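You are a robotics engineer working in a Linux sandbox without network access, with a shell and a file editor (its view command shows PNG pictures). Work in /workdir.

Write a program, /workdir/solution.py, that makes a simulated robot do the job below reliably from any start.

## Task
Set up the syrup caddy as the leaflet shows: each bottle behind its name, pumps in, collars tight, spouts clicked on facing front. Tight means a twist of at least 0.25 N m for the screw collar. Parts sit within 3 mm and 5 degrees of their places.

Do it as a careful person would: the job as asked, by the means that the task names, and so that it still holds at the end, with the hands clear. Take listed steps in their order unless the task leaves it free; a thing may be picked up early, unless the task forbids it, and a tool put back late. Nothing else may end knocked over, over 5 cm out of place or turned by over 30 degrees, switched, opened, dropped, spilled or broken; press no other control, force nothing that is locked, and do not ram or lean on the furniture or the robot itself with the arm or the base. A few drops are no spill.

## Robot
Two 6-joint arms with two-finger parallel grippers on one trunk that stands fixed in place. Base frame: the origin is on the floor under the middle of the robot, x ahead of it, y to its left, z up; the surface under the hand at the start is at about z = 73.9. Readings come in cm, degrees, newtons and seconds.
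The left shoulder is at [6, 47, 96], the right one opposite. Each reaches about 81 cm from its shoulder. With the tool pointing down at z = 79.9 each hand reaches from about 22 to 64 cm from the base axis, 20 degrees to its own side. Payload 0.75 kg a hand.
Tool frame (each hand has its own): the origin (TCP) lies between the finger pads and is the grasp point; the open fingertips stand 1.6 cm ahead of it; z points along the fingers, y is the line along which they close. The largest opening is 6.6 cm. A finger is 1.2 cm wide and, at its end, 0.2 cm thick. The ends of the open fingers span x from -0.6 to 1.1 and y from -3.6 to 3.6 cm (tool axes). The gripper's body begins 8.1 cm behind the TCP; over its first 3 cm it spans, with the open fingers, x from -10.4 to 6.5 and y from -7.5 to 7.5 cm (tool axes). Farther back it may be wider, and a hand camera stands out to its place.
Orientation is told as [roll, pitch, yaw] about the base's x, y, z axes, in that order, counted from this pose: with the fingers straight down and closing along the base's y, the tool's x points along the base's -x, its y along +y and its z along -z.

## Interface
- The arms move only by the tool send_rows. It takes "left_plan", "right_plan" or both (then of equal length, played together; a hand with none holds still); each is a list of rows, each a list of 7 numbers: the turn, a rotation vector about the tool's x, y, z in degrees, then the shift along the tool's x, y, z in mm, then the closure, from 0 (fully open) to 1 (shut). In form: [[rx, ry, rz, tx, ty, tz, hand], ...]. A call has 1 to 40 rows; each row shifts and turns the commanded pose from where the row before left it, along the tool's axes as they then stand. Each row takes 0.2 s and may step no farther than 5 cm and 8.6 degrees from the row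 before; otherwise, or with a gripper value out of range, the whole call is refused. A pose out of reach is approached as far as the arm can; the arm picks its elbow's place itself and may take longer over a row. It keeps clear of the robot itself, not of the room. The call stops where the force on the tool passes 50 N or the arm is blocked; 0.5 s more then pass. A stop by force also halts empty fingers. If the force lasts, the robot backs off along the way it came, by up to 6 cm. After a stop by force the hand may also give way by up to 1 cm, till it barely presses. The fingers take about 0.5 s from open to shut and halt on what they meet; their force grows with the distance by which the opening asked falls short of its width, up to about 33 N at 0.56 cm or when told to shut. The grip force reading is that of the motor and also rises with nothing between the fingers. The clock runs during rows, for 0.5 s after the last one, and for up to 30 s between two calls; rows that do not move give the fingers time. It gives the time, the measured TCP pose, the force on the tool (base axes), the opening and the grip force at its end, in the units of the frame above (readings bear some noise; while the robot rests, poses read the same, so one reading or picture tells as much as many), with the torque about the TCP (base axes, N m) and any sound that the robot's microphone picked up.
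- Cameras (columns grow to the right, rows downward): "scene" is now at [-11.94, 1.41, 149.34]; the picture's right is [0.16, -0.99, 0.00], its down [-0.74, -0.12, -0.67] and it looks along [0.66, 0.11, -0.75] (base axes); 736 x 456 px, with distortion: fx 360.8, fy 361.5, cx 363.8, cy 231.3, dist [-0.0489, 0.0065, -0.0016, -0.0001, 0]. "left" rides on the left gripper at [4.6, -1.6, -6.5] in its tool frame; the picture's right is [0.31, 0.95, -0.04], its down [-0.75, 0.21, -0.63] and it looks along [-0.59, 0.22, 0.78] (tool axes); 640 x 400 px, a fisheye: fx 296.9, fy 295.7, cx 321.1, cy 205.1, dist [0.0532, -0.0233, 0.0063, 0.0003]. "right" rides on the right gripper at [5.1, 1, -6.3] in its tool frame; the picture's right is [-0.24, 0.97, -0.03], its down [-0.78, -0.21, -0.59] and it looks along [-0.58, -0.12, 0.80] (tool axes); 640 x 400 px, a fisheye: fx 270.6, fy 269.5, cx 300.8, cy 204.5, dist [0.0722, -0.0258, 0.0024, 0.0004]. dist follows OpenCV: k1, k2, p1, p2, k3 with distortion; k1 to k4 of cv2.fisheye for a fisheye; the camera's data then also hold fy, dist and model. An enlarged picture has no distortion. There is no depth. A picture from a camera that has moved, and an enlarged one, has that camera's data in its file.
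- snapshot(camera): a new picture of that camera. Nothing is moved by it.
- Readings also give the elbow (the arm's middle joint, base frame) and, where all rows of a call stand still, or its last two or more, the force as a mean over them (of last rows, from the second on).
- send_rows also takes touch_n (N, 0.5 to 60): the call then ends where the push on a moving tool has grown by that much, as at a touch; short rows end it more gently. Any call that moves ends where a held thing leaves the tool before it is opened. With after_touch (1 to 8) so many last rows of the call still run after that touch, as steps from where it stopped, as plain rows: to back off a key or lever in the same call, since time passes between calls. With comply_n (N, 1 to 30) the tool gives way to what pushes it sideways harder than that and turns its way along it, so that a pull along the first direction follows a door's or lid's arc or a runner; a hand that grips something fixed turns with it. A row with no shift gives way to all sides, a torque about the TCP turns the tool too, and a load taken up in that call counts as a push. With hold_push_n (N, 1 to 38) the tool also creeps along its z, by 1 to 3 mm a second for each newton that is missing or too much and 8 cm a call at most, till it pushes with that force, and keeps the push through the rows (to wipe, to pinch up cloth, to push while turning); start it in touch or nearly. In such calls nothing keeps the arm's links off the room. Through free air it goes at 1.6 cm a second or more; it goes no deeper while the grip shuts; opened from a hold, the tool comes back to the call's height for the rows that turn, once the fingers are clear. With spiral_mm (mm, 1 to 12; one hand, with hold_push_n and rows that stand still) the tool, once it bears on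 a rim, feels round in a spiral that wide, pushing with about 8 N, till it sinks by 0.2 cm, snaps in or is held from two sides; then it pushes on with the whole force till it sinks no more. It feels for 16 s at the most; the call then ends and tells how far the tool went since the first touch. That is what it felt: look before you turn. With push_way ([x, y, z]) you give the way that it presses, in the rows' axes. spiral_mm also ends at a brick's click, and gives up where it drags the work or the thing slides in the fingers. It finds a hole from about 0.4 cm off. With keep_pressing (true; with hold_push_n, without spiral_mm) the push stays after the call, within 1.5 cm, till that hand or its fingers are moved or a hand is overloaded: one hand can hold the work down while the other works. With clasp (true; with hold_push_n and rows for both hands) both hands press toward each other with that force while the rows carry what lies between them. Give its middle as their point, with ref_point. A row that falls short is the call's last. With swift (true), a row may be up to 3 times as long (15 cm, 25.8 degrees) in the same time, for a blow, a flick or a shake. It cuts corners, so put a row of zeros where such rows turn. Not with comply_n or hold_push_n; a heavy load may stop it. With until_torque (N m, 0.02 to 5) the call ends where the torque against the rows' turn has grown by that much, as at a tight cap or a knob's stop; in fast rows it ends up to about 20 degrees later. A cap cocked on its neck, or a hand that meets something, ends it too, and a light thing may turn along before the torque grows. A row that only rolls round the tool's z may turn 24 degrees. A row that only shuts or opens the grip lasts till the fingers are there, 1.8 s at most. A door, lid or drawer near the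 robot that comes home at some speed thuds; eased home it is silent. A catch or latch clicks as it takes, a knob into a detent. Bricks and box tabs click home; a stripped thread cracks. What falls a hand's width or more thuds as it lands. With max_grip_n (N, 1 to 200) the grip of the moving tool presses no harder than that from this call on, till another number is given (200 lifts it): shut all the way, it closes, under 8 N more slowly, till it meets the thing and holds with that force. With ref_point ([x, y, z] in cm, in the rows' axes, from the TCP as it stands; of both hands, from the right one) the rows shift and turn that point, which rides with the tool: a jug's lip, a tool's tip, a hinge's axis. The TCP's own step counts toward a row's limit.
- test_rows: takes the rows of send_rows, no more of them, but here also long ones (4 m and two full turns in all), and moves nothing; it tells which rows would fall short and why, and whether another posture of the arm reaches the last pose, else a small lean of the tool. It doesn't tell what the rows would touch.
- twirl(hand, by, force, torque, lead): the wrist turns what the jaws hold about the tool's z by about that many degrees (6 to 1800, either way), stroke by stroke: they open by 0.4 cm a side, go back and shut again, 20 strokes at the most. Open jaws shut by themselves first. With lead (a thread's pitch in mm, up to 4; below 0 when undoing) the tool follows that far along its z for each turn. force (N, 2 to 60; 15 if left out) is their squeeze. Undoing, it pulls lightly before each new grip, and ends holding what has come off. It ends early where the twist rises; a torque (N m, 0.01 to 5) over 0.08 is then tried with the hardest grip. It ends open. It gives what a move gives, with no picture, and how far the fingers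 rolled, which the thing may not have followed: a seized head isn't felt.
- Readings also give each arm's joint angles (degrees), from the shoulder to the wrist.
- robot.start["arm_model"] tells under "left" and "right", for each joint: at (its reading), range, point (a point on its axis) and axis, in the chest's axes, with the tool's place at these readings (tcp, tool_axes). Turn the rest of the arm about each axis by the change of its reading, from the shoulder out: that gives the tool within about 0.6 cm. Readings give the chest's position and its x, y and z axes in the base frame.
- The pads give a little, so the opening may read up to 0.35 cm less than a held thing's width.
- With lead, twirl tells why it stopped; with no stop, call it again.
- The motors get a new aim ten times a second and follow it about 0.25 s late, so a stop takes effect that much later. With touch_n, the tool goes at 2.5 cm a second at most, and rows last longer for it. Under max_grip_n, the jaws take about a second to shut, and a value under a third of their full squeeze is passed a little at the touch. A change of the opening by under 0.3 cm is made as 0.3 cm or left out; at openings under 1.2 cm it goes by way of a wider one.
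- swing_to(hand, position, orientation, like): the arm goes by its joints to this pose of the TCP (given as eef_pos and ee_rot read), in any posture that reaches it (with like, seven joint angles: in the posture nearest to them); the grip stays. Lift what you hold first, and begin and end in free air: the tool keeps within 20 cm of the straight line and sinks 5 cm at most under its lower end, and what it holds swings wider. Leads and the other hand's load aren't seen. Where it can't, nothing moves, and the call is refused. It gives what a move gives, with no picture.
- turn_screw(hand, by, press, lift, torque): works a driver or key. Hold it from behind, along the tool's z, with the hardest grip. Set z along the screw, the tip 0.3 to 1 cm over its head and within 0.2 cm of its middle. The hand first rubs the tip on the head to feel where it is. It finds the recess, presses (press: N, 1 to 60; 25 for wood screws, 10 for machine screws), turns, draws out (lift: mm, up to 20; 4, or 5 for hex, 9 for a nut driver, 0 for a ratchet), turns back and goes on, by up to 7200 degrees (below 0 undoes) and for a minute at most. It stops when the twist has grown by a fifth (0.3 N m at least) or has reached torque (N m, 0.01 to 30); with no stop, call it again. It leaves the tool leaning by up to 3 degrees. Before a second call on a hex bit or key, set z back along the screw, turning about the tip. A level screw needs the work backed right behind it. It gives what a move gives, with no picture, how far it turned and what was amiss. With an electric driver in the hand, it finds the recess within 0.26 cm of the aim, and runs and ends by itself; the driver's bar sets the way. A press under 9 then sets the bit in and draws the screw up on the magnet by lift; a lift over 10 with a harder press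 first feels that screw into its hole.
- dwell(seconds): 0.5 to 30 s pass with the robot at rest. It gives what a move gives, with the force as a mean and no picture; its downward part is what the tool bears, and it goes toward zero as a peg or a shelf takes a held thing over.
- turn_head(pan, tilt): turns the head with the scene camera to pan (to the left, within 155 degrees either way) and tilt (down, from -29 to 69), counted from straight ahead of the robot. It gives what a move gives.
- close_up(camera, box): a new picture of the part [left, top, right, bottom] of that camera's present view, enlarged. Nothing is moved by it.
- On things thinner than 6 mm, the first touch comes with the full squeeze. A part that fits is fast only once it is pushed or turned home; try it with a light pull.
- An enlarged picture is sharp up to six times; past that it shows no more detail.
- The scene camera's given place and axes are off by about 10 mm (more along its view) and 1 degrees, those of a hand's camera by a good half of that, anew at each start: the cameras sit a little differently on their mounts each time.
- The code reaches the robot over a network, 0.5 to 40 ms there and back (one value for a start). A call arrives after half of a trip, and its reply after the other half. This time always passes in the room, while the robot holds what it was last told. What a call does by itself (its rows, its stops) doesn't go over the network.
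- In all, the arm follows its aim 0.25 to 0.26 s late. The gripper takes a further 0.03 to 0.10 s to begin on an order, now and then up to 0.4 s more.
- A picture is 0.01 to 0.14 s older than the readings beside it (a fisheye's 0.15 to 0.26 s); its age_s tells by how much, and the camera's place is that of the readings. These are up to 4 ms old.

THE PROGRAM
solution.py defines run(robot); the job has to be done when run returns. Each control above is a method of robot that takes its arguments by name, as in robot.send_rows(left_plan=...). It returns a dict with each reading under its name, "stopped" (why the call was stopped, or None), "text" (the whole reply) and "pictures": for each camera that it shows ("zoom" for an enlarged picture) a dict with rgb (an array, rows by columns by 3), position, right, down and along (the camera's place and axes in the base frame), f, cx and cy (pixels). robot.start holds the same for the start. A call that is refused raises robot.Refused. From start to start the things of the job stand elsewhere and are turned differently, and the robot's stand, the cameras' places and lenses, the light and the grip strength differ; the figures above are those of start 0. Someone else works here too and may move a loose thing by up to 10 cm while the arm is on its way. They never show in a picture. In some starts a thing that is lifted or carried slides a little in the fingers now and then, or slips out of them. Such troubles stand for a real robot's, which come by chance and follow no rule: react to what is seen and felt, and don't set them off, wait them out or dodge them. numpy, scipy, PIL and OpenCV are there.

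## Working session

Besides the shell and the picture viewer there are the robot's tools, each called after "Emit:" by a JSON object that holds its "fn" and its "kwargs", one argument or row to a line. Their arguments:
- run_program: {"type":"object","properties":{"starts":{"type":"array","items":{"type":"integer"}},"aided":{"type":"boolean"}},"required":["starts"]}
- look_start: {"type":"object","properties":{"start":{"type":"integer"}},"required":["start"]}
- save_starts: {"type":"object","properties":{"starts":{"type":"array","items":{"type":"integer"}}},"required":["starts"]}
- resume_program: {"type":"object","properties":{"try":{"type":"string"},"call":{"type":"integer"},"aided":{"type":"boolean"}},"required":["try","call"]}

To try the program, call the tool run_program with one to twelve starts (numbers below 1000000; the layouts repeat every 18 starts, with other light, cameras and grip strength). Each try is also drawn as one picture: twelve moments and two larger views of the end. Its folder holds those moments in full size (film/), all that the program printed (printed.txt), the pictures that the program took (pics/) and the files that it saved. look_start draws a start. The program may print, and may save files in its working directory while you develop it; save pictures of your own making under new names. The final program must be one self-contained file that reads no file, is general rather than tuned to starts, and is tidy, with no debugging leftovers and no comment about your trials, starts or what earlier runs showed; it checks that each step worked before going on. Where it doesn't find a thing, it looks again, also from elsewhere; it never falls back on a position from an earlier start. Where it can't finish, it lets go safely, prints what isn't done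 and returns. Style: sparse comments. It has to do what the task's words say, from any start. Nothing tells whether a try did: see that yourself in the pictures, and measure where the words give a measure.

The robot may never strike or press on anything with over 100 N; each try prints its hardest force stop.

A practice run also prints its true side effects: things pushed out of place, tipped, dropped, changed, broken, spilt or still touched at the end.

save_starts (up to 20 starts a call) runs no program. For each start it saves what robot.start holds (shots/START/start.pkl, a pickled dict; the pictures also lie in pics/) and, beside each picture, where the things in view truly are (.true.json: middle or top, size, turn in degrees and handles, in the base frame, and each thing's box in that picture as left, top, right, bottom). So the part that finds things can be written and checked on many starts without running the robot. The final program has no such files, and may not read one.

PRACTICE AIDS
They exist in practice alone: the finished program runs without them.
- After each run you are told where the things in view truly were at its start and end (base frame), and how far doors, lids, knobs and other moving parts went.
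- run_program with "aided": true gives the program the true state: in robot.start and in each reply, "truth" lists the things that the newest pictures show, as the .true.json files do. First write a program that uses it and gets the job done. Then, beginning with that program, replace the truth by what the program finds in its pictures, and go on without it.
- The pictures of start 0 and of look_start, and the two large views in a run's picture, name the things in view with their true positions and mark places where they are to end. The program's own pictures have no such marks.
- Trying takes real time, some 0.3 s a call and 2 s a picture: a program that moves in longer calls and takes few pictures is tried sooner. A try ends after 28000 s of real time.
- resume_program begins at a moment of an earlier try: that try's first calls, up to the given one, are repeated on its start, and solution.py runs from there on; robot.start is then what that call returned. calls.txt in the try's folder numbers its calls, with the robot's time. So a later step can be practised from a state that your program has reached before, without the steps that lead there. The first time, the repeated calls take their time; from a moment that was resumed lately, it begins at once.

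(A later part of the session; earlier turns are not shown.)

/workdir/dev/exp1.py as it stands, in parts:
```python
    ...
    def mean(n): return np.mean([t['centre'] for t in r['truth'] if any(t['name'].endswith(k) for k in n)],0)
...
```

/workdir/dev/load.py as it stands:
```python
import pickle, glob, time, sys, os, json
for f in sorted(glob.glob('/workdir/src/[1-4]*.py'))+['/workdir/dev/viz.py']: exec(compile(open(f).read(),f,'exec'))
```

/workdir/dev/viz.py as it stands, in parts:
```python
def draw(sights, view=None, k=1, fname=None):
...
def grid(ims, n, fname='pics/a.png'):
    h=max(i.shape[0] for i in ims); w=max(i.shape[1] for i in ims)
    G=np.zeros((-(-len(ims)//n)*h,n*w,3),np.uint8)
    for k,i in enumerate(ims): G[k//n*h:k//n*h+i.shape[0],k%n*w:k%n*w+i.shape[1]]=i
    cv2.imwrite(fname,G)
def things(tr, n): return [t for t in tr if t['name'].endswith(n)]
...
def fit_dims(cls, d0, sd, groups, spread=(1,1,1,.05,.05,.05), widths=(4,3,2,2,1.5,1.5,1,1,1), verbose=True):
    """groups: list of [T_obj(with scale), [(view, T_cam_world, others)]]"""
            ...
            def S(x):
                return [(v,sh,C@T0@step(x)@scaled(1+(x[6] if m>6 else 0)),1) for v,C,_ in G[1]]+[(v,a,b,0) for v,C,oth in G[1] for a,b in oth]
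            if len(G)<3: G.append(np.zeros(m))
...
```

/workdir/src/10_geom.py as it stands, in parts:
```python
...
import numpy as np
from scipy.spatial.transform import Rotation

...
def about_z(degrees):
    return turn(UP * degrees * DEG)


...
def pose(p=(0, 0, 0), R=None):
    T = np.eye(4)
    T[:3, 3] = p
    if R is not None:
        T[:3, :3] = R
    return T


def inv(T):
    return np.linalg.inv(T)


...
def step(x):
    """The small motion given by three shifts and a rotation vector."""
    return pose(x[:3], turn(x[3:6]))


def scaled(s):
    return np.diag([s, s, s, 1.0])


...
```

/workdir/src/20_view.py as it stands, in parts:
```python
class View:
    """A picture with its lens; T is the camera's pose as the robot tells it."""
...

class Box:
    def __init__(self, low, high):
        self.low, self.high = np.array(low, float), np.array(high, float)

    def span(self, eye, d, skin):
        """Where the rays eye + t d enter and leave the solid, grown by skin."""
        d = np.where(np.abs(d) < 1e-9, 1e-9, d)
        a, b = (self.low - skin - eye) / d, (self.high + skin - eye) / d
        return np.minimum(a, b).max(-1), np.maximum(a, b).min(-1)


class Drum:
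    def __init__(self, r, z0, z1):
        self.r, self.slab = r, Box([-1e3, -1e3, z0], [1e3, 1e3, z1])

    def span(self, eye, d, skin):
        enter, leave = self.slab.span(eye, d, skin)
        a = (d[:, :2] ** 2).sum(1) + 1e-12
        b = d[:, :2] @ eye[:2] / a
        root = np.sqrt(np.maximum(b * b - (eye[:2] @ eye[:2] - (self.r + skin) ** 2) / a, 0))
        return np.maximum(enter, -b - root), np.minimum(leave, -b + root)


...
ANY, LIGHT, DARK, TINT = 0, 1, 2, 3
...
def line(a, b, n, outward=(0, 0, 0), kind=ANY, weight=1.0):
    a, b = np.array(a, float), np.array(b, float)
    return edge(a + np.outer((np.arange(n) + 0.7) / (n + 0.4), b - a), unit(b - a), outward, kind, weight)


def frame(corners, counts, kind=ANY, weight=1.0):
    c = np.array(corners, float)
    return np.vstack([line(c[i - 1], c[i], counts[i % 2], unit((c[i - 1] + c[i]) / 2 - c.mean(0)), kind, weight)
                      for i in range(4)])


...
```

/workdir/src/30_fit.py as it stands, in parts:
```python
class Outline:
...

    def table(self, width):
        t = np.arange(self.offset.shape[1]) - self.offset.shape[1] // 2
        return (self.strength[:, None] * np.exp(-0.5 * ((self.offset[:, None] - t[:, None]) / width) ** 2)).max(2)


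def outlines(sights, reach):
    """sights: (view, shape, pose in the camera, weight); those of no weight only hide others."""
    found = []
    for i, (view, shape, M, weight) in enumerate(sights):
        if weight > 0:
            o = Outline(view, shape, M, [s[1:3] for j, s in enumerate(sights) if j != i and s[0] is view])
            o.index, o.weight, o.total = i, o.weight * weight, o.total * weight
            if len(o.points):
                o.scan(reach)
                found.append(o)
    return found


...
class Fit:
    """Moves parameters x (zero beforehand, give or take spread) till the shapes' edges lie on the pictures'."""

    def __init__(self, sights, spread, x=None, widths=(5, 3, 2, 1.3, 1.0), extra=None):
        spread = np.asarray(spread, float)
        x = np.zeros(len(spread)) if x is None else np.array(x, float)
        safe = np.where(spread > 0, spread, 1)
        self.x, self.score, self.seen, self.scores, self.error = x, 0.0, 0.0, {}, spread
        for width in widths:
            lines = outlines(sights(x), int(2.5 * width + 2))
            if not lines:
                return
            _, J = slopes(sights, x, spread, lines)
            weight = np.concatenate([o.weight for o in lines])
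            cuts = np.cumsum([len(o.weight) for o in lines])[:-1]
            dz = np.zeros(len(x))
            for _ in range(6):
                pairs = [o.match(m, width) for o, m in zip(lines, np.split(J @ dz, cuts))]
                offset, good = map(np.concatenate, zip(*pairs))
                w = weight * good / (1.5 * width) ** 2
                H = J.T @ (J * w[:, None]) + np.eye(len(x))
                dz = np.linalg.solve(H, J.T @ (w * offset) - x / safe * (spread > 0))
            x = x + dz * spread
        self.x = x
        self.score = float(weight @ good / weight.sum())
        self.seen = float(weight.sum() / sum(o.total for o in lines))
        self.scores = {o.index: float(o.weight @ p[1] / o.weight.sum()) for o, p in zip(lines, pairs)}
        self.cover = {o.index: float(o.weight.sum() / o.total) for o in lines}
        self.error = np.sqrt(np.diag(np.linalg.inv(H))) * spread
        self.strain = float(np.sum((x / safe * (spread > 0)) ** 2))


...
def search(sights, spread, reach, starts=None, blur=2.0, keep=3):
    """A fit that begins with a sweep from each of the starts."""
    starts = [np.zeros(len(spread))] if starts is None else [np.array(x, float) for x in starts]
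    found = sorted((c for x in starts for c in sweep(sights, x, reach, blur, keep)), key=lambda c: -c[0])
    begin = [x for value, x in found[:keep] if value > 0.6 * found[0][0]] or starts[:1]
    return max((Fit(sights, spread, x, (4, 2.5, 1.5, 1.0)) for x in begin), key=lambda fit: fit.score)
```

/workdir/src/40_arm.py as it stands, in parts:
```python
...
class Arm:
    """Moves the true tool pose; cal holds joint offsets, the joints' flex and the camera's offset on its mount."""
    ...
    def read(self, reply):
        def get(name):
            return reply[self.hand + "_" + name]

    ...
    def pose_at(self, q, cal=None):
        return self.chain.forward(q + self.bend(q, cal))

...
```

View /workdir/pics/a.png

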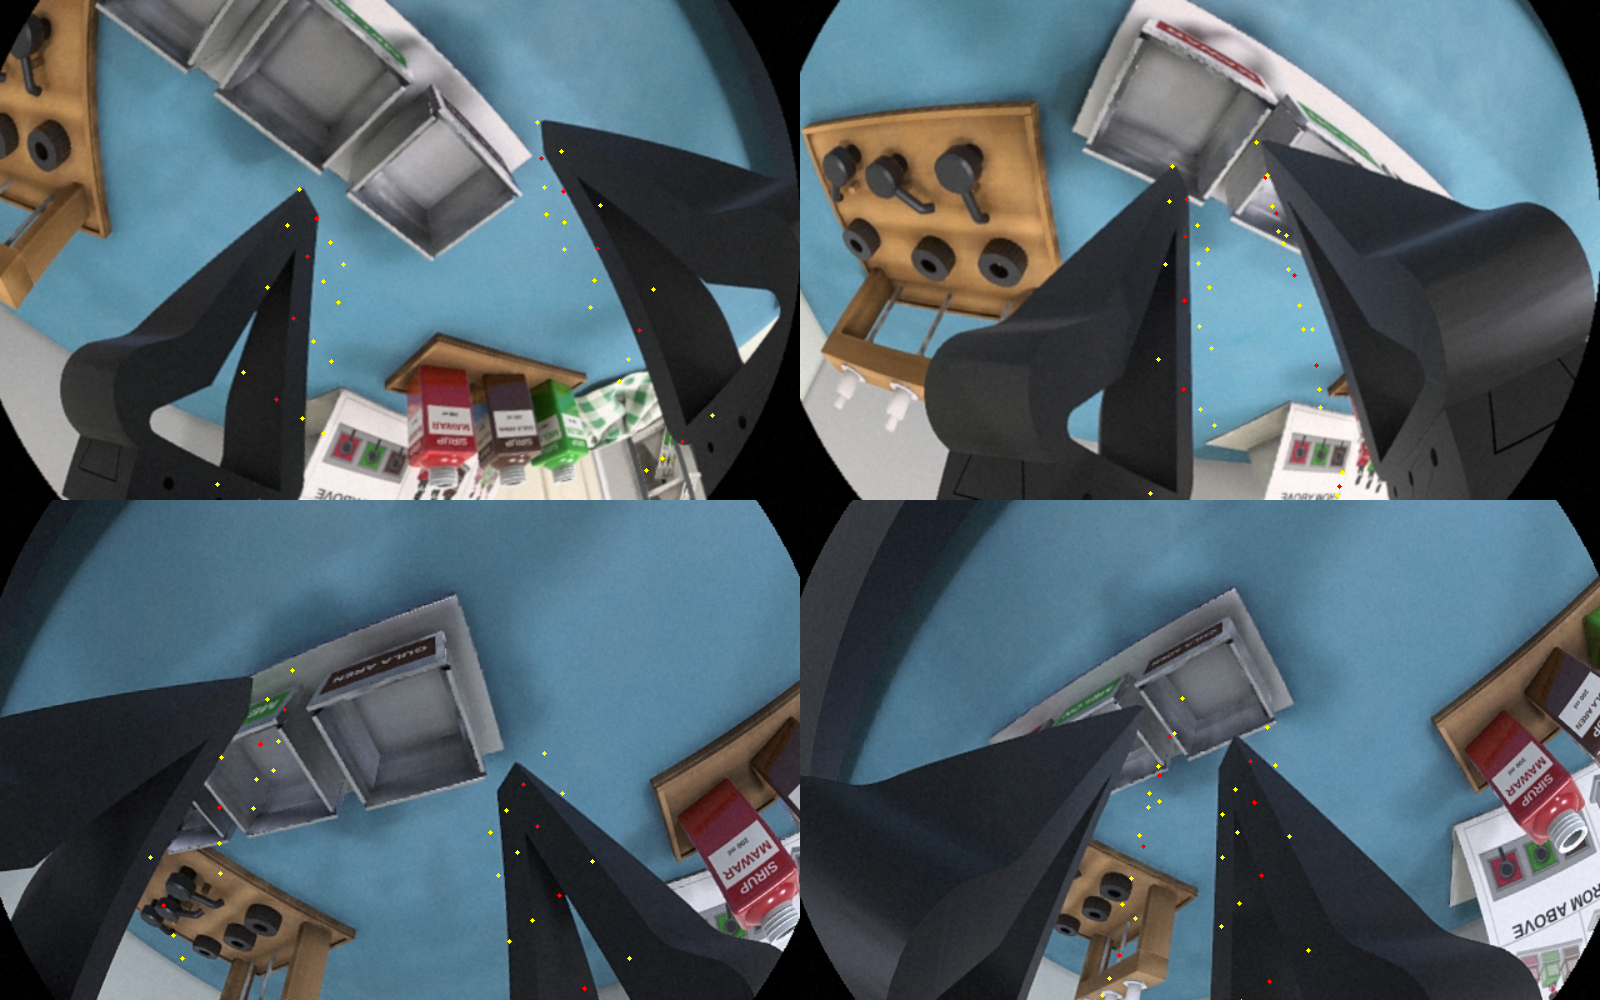

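```bash
cd /workdir && python3 - <<'E'
s=open('dev/viz.py').read()
s=s.replace("""return [(v,sh,C@T0@step(x)@scaled(1+(x[6] if m>6 else 0)),1) for v,C,_ in G[1]]+[(v,a,b,0) for v,C,oth in G[1] for a,b in oth]""",
"""return [(e[0],sh,e[1]@T0@step(x)@scaled(1+(x[6] if m>6 else 0))@(e[3] if len(e)>3 else np.eye(4)),1) for e in G[1]]+[(e[0],a,b,0) for e in G[1] for a,b in e[2]]""")
open('dev/viz.py','w').write(s)
E
cat > dev/finger_p.py <<'E'
class FingerP:
    names='xa ya t xb zb xc yc xd yd xe ye'.split()
    solids=[]
    def __init__(s,d):
        xa,ya,t,xb,zb,xc,yc,xd,yd,xe,ye=d
        s.e=np.vstack([line([xa,ya,1.6],[xb,ya,zb],8,[0,-.3,1],DARK),line([xb,ya,zb],[xc,yc,-4],16,[-1,0,0],DARK),
                       line([xa,ya+t,1.6],[xd,yd,-1.8],16,[0.5,1,0],DARK)])
    def edges(s,eye): return s.e
def posts(gap): return [np.diag([1,sg,1,1.])@pose([0,gap/2,0]) for sg in(-1,1)]
E
cat > t.py <<'E'
exec(open('dev/load.py').read());exec(open('dev/finger_p.py').read())
d0=np.array([1.1,0,.2,-.1,1.6,-1.1,0.1,1.6,1.8,0,0]); sd=np.array([.1,.1,.1,.2,.2,.5,.3,.5,.5,0,0])
groups=[]
for st in (4,5,7,9):
    d=pickle.load(open(f'runs/007_start{st}/data.pkl','rb'))
    class R: start=d['start']
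    for h in('left','right'):
        a=Arm(R,h); L=[]
        for o in [o for o in d['out'] if o.get('hand')==h and o['name']=='pose' and o['gap']>4][:4]:
            v=View(o['pic']); L+=[(v,inv(a.mount),[],p) for p in posts(o['gap'])]
        groups.append([np.eye(4),L])
for f in sorted(glob.glob('shots/*/start.pkl'))[:16]:
    class R: start=pickle.load(open(f,'rb'))
    for h in('left','right'):
        a=Arm(R,h); v=View(R.start['pictures'][h]); groups.append([np.eye(4),[(v,inv(a.mount),[],p) for p in posts(a.gap)]])
spread=np.array([.4,.4,.4,.008,.008,.008])
def init(d,groups):
    sh=FingerP(d)
    for G in groups:
        S=lambda x:[(e[0],sh,e[1]@step(x)@e[3],1) for e in G[1]]
        f=search(S,spread,{0:1,1:1.2,2:1.2},blur=3); del G[2:]; G.append(f.x); print(f.x,round(f.score,2))
init(d0,groups[:8])
d=fit_dims(FingerP,d0,sd,groups[:8],spread,widths=(8,6,4,3,2,1.5))
init(d,groups)
d=fit_dims(FingerP,d,sd,groups,spread,widths=(3,2,1.5,1,1,1))
print(np.mean([G[2] for G in groups],0),np.std([G[2] for G in groups],0))
sh=FingerP(d)
grid([draw([(e[0],sh,e[1]@step(G[2])@e[3],1) for e in G[1][k:k+2]]) for G in groups[:3] for k in (0,2)],2)
E
time python3 t.py
```

```text
[-0.265 -0.773 -0.386  0.01  -0.031  0.002] 0.54
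[ 0.098  0.123 -0.124 -0.002 -0.03   0.005] 0.58
[-0.24   0.202  0.121 -0.001 -0.029  0.003] 0.56
[-0.778 -0.335  0.112  0.004 -0.025 -0.001] 0.58
[-0.406 -0.225  0.167 -0.004 -0.027 -0.003] 0.51
[ 0.85   0.191 -1.435  0.005 -0.027  0.019] 0.56
[-1.004 -0.367  0.757 -0.003 -0.026 -0.004] 0.6
[ 0.558  0.51  -1.061  0.01  -0.033 -0.003] 0.57
xa=1.016 ya=-0.004 t=0.205 xb=0.034 zb=1.591 xc=-1.883 yc=0.527 xd=1.725 yd=1.675 xe=0.000 ye=0.000 score 0.854
[-0.262 -0.763 -0.332  0.015  0.002  0.006] 0.8
[0.051 0.088 0.058 0.003 0.003 0.003] 0.85
[-0.257  0.231  0.215  0.003  0.001  0.008] 0.82
[-0.769 -0.332  0.139  0.004 -0.005 -0.003] 0.89
[-0.396 -0.207  0.184  0.003 -0.008  0.003] 0.82
[ 0.859  0.166 -1.403 -0.004  0.007  0.013] 0.86
[-1.023 -0.338  0.846  0.005 -0.     0.004] 0.86
[ 0.558  0.487 -0.999  0.005  0.001 -0.008] 0.85
[-0.596 -0.202 -0.03  -0.007  0.001  0.004] 0.71
[-1.115 -0.136 -0.356 -0.006  0.005  0.001] 0.87
[-0.2    0.648  1.176 -0.001  0.007  0.003] 0.86
[ 0.72   0.805 -1.443 -0.008  0.006 -0.007] 0.85
[ 0.487  0.048 -0.589  0.004  0.007  0.008] 0.86
[-0.116 -0.317 -0.471  0.004  0.008 -0.006] 0.86
[ 0.351 -0.015  0.442  0.004  0.006 -0.002] 0.86
[ 0.155 -0.127 -0.083 -0.007  0.006  0.009] 0.8
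[ 0.175  0.426  0.398 -0.004 -0.003 -0.002] 0.9
[-0.345 -0.466  0.135 -0.004  0.004  0.001] 0.89
[-0.252 -0.009  0.195  0.006  0.008 -0.004] 0.83
[-0.33  -0.011  1.081 -0.002  0.008  0.   ] 0.84
[-0.12   0.861  1.129  0.003  0.004 -0.005] 0.74
[-0.614 -0.138  0.588  0.001  0.006  0.   ] 0.88
[-0.213  0.129 -0.667 -0.004  0.002  0.004] 0.84
[-0.942 -0.328  0.125  0.004  0.006  0.001] 0.87
[ 0.089 -0.116  0.744  0.013  0.005 -0.006] 0.81
[ 0.413  0.335 -0.543 -0.003 -0.     0.008] 0.89
[-0.794  0.144  1.146  0.004  0.007  0.002] 0.86
[ 0.243  0.149 -0.974  0.005  0.011 -0.001] 0.82
[ 0.135  0.154 -0.244 -0.004  0.004 -0.   ] 0.87
[ 0.185  0.097 -0.623 -0.006  0.005  0.01 ] 0.89
[ 0.003 -0.096 -0.917 -0.    -0.     0.002] 0.89
[-0.02  -0.535  0.314  0.003  0.008 -0.005] 0.88
[ 0.324 -0.408  0.352  0.001  0.004  0.009] 0.86
[-0.424 -0.266  0.104  0.006  0.002 -0.005] 0.79
[-0.088 -0.236  0.315 -0.003  0.005  0.003] 0.82
[ 0.542 -0.093 -0.57  -0.002  0.008  0.002] 0.86
[ 0.274 -0.212 -0.798 -0.003  0.007  0.009] 0.84
[ 0.157  0.092 -0.192  0.001  0.003  0.001] 0.89
[-0.705 -0.102 -0.192  0.     0.002 -0.001] 0.86
[-0.337 -0.61   0.407  0.003  0.001  0.002] 0.87
xa=0.955 ya=-0.007 t=0.222 xb=-0.020 zb=1.604 xc=-2.009 yc=0.539 xd=1.648 yd=1.676 xe=0.000 ye=0.000 score 0.852
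[-0.032 -0.03  -0.056  0.001  0.     0.001] [0.473 0.35  0.663 0.005 0.004 0.005]
real	0m14.442s
user	0m13.070s
sys	0m1.168s
```

View /workdir/pics/a.png

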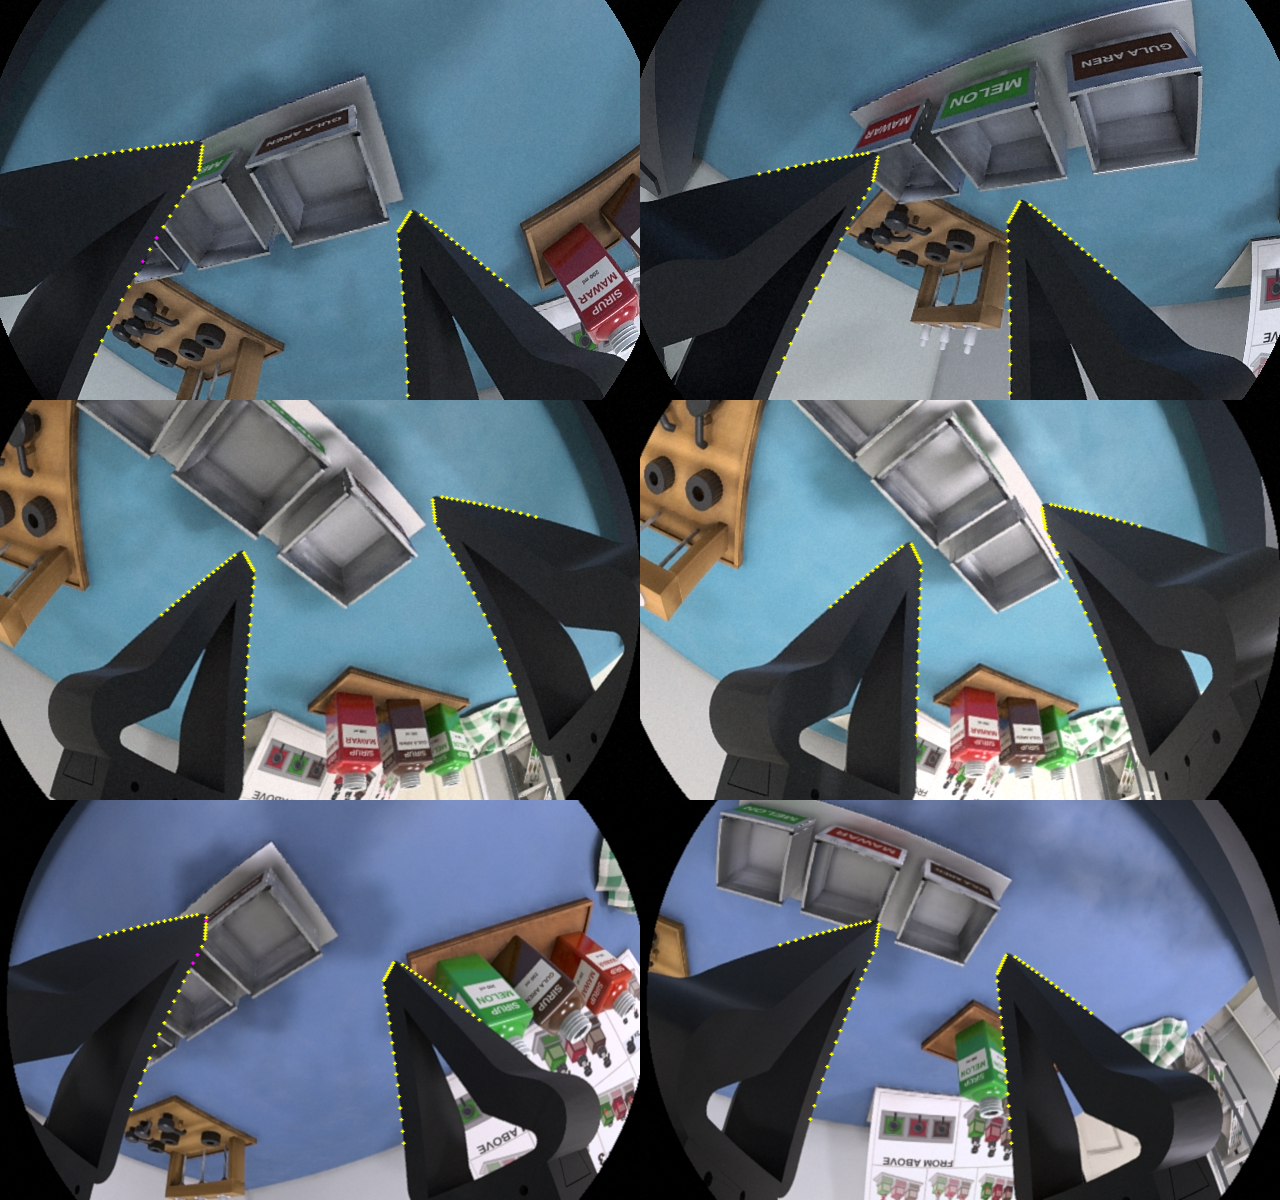

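```bash
cd /workdir && python3 - <<'E'
s=open('src/20_view.py').read()
a=s.index('class Box:'); b=s.index('class Drum:')
s=s[:a]+'''class Hull:
    def __init__(self, corners):
        self.planes = np.unique(ConvexHull(corners).equations.round(6), axis=0)

    def span(self, eye, d, skin):
        """Where the rays eye + t d enter and leave the solid, grown by skin."""
        rate = d @ self.planes[:, :3].T + 1e-12
        t = (skin - self.planes[:, 3] - self.planes[:, :3] @ eye) / rate
        return np.where(rate < 0, t, -np.inf).max(1), np.where(rate > 0, t, np.inf).min(1)


def box(low, high):
    return Hull(list(itertools.product(*zip(low, high))))


'''+s[b:].replace("Box([-1e3, -1e3, z0], [1e3, 1e3, z1])","box([-r, -r, z0], [r, r, z1])")
open('src/20_view.py','w').write(s)
s=open('src/10_geom.py').read()
s=s.replace("from scipy.spatial.transform","from scipy.optimize import least_squares\nfrom scipy.spatial import ConvexHull\nfrom scipy.spatial.transform")
open('src/10_geom.py','w').write(s)
s=open('src/30_fit.py').read()
a=s.index('    def table(self'); b=s.index('def outlines')
s=s[:a].rstrip()+'\n\n\n'+s[b:]
s=s.replace(", extra=None","").replace("self.x, self.score, self.seen, self.scores, self.error = x, 0.0, 0.0, {}, spread","self.x, self.score, self.seen, self.scores, self.doubt = x, 0.0, 0.0, {}, np.diag(spread ** 2)")
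s=s.replace("        self.error = np.sqrt(np.diag(np.linalg.inv(H))) * spread\n","        self.doubt = np.linalg.inv(H) * np.outer(spread, spread)\n")
open('src/30_fit.py','w').write(s)
E
cat > src/35_shapes.py <<'E'
class Finger:
    solids = [Hull([[0.96, 0, 1.6], [0.96, 0.22, 1.6], [0, 0, 1.6], [0, 0.22, 1.6], [-3.1, 0.8, -7], [1.2, 0.8, -7],
                    [2.0, 2.4, -3.5], [-1.8, 2.4, -3.5], [2.0, 2.4, -7]]),
              box([-2, 1.7, -8], [1.9, 3.5, -2.2])]
    rows = np.vstack([line([0.96, 0, 1.6], [-0.02, 0, 1.6], 8, [0, -0.3, 1], DARK),
                      line([-0.02, 0, 1.6], [-2.01, 0.54, -4], 16, [-1, 0, 0], DARK),
                      line([0.96, 0.22, 1.6], [1.65, 1.68, -1.8], 16, [0.5, 1, 0], DARK)])

    def edges(self, eye):
        return self.rows


FINGER = Finger()
E
cat > dev/caddy_p.py <<'E'
class CaddyP:
    names='L W hb a pitch H x0 lw l0 l1 ax ai axi xl Lt Wt'.split()
    def __init__(s, d):
        s.d=d; L,W,hb,a,pitch,H,x0,lw,l0,l1,ax,ai,axi,xl,Lt,Wt=d
        s.solids=[box([-W,-L,0],[W,L,hb])]+[box([x0-ax,y-a,0],[x0+ax,y+a,H]) for y in(-pitch,0,pitch)]
        e=[frame([[-W,-L,z],[-W,L,z],[W,L,z],[W,-L,z]],(12,30),ANY,w) for z,w in((0,.3),(hb,.6))]
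        for y in(-pitch,0,pitch):
            c=[[x0-ax,y-a],[x0-ax,y+a],[x0+ax,y+a],[x0+ax,y-a]]
            e.append(frame([p+[H] for p in c],(8,8),ANY,.6))
            e+=[line(p+[hb],p+[H],4,weight=.4) for p in c]
            c=[[x0-axi,y-ai],[x0-axi,y+ai],[x0+axi,y+ai],[x0+axi,y-ai]]
            e.append(frame([p+[H] for p in c],(8,8),DARK,.6))
            e.append(frame([[xl,y-lw,l0],[xl,y+lw,l0],[xl,y+lw,l1],[xl,y-lw,l1]],(5,9),TINT))
        s.e=np.vstack(e)
    def edges(s,eye): return s.e
E
cat > t.py <<'E'
exec(open('dev/load.py').read());exec(open('dev/finger_p.py').read());exec(open('dev/caddy_p.py').read())
d0=np.array([12.1,4.6,.85,2.95,7.79,5.0,-.2,2.69,1.6,4.2,3.0,2.75,2.8,-3.22,0,0]); sd=np.array([0,.1,.1,.1,.1,.1,.1,.1,.1,.1,.1,.1,.1,.05,0,0])
sh=CaddyP(d0); groups=[]; meta=[]
for st in (4,5,7,9):
    d=pickle.load(open(f'runs/007_start{st}/data.pkl','rb'))
    class R: start=d['start']
    o=[o for o in d['out'] if o['name']=='caddy'][0]; c=things(o['truth'],'caddy')[0]; s=c['size'][0]/24.2
    C=pose([*c['centre'][:2],c['foot_top_z'][0]],about_z(c['yaw']+90))
    for h in('left','right'):
        a=Arm(R,h); O=[o for o in d['out'] if o.get('hand')==h and o['name']=='pose']; V=[View(o['pic']) for o in O]
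        f=search(lambda x:[(v,FINGER,inv(a.mount@step(x))@p,1) for v,o in zip(V,O) if o['gap']>6 for p in posts(o['gap'])],[.4,.4,.8,.007,.007,.007],{0:1.1,1:1.1,2:2},blur=3)
        a.cal[12:]=f.x; print(st,h,f.x,f.score); sc=[]
        for o,v in zip(O,V):
            oth=[(FINGER,inv(a.camera)@p) for p in posts(o['gap'])]
            cam=a.pose_at(o['q'])@a.camera
            S=lambda x:[(v,sh,inv(cam)@C@step(x)@scaled(s),1)]+[(v,*k,0) for k in oth]
            f=search(S,[2,2,1,.05,.05,.07],{0:3,1:3,2:1.2,5:.12},blur=3); sc.append(f.score)
            groups.append([C@step(f.x)@scaled(s),[(v,inv(cam),oth)]]); meta.append((st,h,o['q'],o['way'],o['gap'],C,s,a))
        print(np.round(sc,2))
    v=View([o for o in d['out'] if o['name']=='caddy'][0]['pic'])
    f=search(lambda x:[(v,sh,inv(v.T)@C@step(x)@scaled(s),1)],[2,2,2,.02,.02,.03],{0:4,1:4,5:.04},blur=3)
    groups.append([C@step(f.x)@scaled(s),[(v,inv(v.T),[])]]); meta.append((st,'scene',None,None,None,C,s,None))
d=fit_dims(CaddyP,d0,sd,groups,widths=(2,1.5,1,1,1,1))
sh=CaddyP(d); res=[]
for G,m in zip(groups,meta):
    e=G[1][0]; S=lambda x:[(e[0],sh,e[1]@G[0]@step(x),1)]+[(e[0],*k,0) for k in e[2]]
    f=max(Fit(S,(1,1,1,.05,.05,.05),G[2],(4,2.5,1.5,1,1)),Fit(S,(1,1,1,.05,.05,.05),G[2],(1,1)),key=lambda f:f.score); G.append(S(f.x))
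    res.append(dict(st=m[0],hand=m[1],q=m[2],way=m[3],gap=m[4],C=m[5],s=m[6],M=S(f.x)[0][2],doubt=f.doubt,score=f.score,seen=f.seen,mountx=None if m[7] is None else m[7].cal[12:],T=e[0].T))
pickle.dump(res,open('dev/meas.pkl','wb'))
print(np.round([r['score'] for r in res],2))
grid([draw(G[3]) for G in groups[:4]+groups[16:17]+groups[32:33]],2)
E
time python3 t.py
```

```text
4 left [ 0.685 -0.128  0.282 -0.002  0.016  0.003] 0.8080499189125818
[0.61 0.64 0.62 0.6  0.56 0.69 0.55 0.68 0.52 0.66 0.57 0.63 0.56 0.61 0.66 0.66]
4 right [-0.059  0.153  0.068  0.002  0.002 -0.001] 0.8430924870505121
[0.61 0.56 0.64 0.53 0.56 0.65 0.64 0.58 0.47 0.59 0.64 0.64 0.55 0.56 0.56 0.49]
5 left [-0.224 -0.023 -0.332  0.004  0.009 -0.003] 0.8176581436144037
[0.56 0.61 0.47 0.64 0.57 0.64 0.54 0.66 0.58 0.57 0.61 0.49 0.57 0.6  0.67 0.52]
5 right [ 0.147 -0.428 -0.591  0.011 -0.     0.003] 0.8637970666034904
[0.58 0.6  0.66 0.53 0.42 0.63 0.67 0.59 0.51 0.45 0.66 0.69 0.53 0.62 0.59 0.55]
7 left [ 0.19  -0.006 -0.328  0.012  0.008  0.001] 0.8158565079751753
[0.55 0.55 0.56 0.61 0.53 0.56 0.61 0.52 0.56 0.39 0.57 0.59 0.53 0.55 0.56 0.54]
7 right [ 0.123 -0.149  1.675 -0.003  0.004 -0.012] 0.8454651917348771
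[0.62 0.57 0.63 0.48 0.46 0.61 0.64 0.56 0.58 0.51 0.63 0.65 0.59 0.6  0.59 0.56]
9 left [ 0.435 -0.077 -1.228  0.005  0.007  0.001] 0.8539573204198383
[0.58 0.65 0.59 0.66 0.54 0.57 0.65 0.55 0.66 0.5  0.68 0.57 0.65 0.6  0.57 0.62]
9 right [-0.243  0.008  1.242  0.006 -0.003  0.008] 0.8493840761823531
[0.58 0.56 0.63 0.53 0.53 0.62 0.65 0.55 0.47 0.6  0.63 0.65 0.56 0.63 0.6  0.54]
L=12.100 W=4.565 hb=0.832 a=2.878 pitch=7.826 H=4.917 x0=-0.128 lw=2.703 l0=1.568 l1=4.131 ax=3.000 ai=2.876 axi=2.836 xl=-3.188 Lt=0.000 Wt=0.000 score 0.642
[0.69 0.71 0.68 0.61 0.62 0.74 0.6  0.74 0.53 0.72 0.61 0.61 0.56 0.7  0.74 0.72 0.67 0.6  0.7  0.61 0.64 0.67 0.73 0.6  0.54 0.64 0.73 0.71 0.63 0.63 0.61 0.68 0.73 0.66 0.7  0.51 0.71
 0.6  0.72 0.55 0.7  0.71 0.6  0.7  0.45 0.57 0.65 0.73 0.52 0.72 0.71 0.74 0.61 0.46 0.72 0.74 0.6  0.47 0.45 0.74 0.75 0.63 0.71 0.63 0.61 0.74 0.6  0.64 0.63 0.67 0.54 0.63 0.66 0.59
 0.63 0.49 0.59 0.67 0.53 0.63 0.6  0.52 0.69 0.66 0.72 0.62 0.49 0.71 0.71 0.57 0.56 0.49 0.71 0.72 0.65 0.7  0.65 0.65 0.75 0.65 0.75 0.63 0.74 0.54 0.66 0.74 0.62 0.73 0.48 0.74 0.62
 0.73 0.61 0.59 0.59 0.68 0.65 0.72 0.63 0.53 0.72 0.74 0.56 0.47 0.58 0.72 0.72 0.65 0.71 0.66 0.64 0.72]
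real	1m0.076s
user	0m57.505s
sys	0m2.397s
```

View /workdir/pics/a.png

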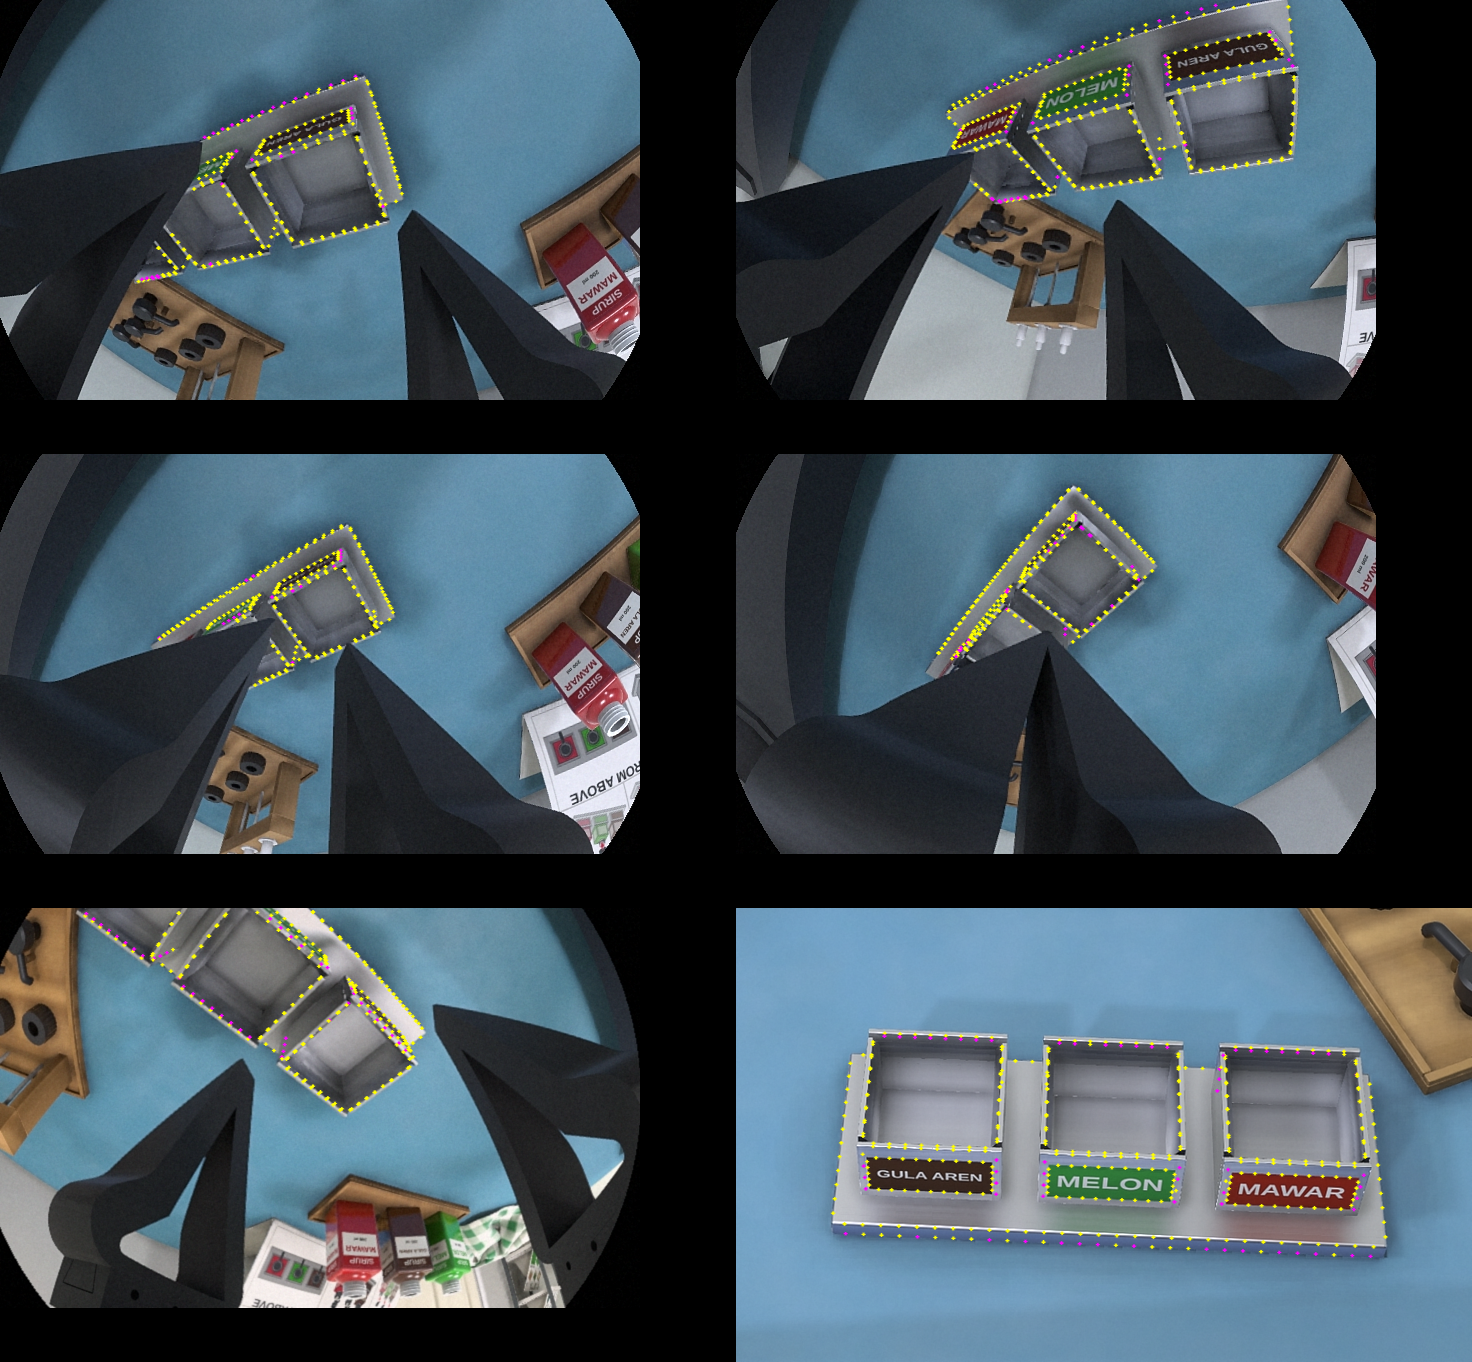

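```bash
cd /workdir && sed -i 's/frame(\[p+\[H\] for p in c\],(8,8),ANY,.6)/frame([p+[H] for p in c],(8,8),LIGHT,.6)/' dev/caddy_p.py && sed -i 's/d0=np.array(\[12.1,4.6,.85,2.95,7.79,5.0,-.2,2.69,1.6,4.2,3.0,2.75,2.8,-3.22,0,0\])/d0=np.array([12.1,4.6,.82,3.12,7.8,5.0,0,2.7,1.6,4.2,3.12,2.87,2.87,-3.15,0,0])/' t.py && sed -i 's/^grid.*/grid([draw(G[3],k=2)[100:800,200:1000] for G in groups[:2]+groups[16:17]+groups[32:33]],2)/' t.py && python3 t.py | tail -5
```

```text
L=12.100 W=4.551 hb=0.874 a=3.114 pitch=7.828 H=4.959 x0=-0.025 lw=2.704 l0=1.595 l1=4.178 ax=3.114 ai=2.873 axi=2.876 xl=-3.165 Lt=0.000 Wt=0.000 score 0.681
[0.74 0.75 0.69 0.64 0.66 0.78 0.65 0.75 0.61 0.76 0.69 0.71 0.59 0.75 0.77 0.76 0.74 0.66 0.73 0.63 0.65 0.71 0.75 0.64 0.59 0.69 0.75 0.73 0.66 0.7  0.7  0.72 0.74 0.71 0.71 0.66 0.74
 0.59 0.73 0.62 0.71 0.74 0.69 0.72 0.54 0.63 0.7  0.76 0.52 0.75 0.75 0.77 0.65 0.45 0.74 0.76 0.63 0.56 0.44 0.78 0.78 0.65 0.76 0.65 0.63 0.75 0.64 0.63 0.63 0.7  0.59 0.62 0.69 0.58
 0.64 0.54 0.61 0.68 0.59 0.63 0.64 0.6  0.75 0.72 0.74 0.63 0.48 0.73 0.72 0.6  0.66 0.57 0.75 0.72 0.68 0.75 0.65 0.65 0.77 0.7  0.76 0.71 0.76 0.57 0.67 0.77 0.64 0.76 0.59 0.75 0.7
 0.75 0.7  0.7  0.63 0.74 0.7  0.74 0.62 0.58 0.75 0.76 0.6  0.59 0.72 0.76 0.74 0.66 0.76 0.69 0.63 0.74]
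```

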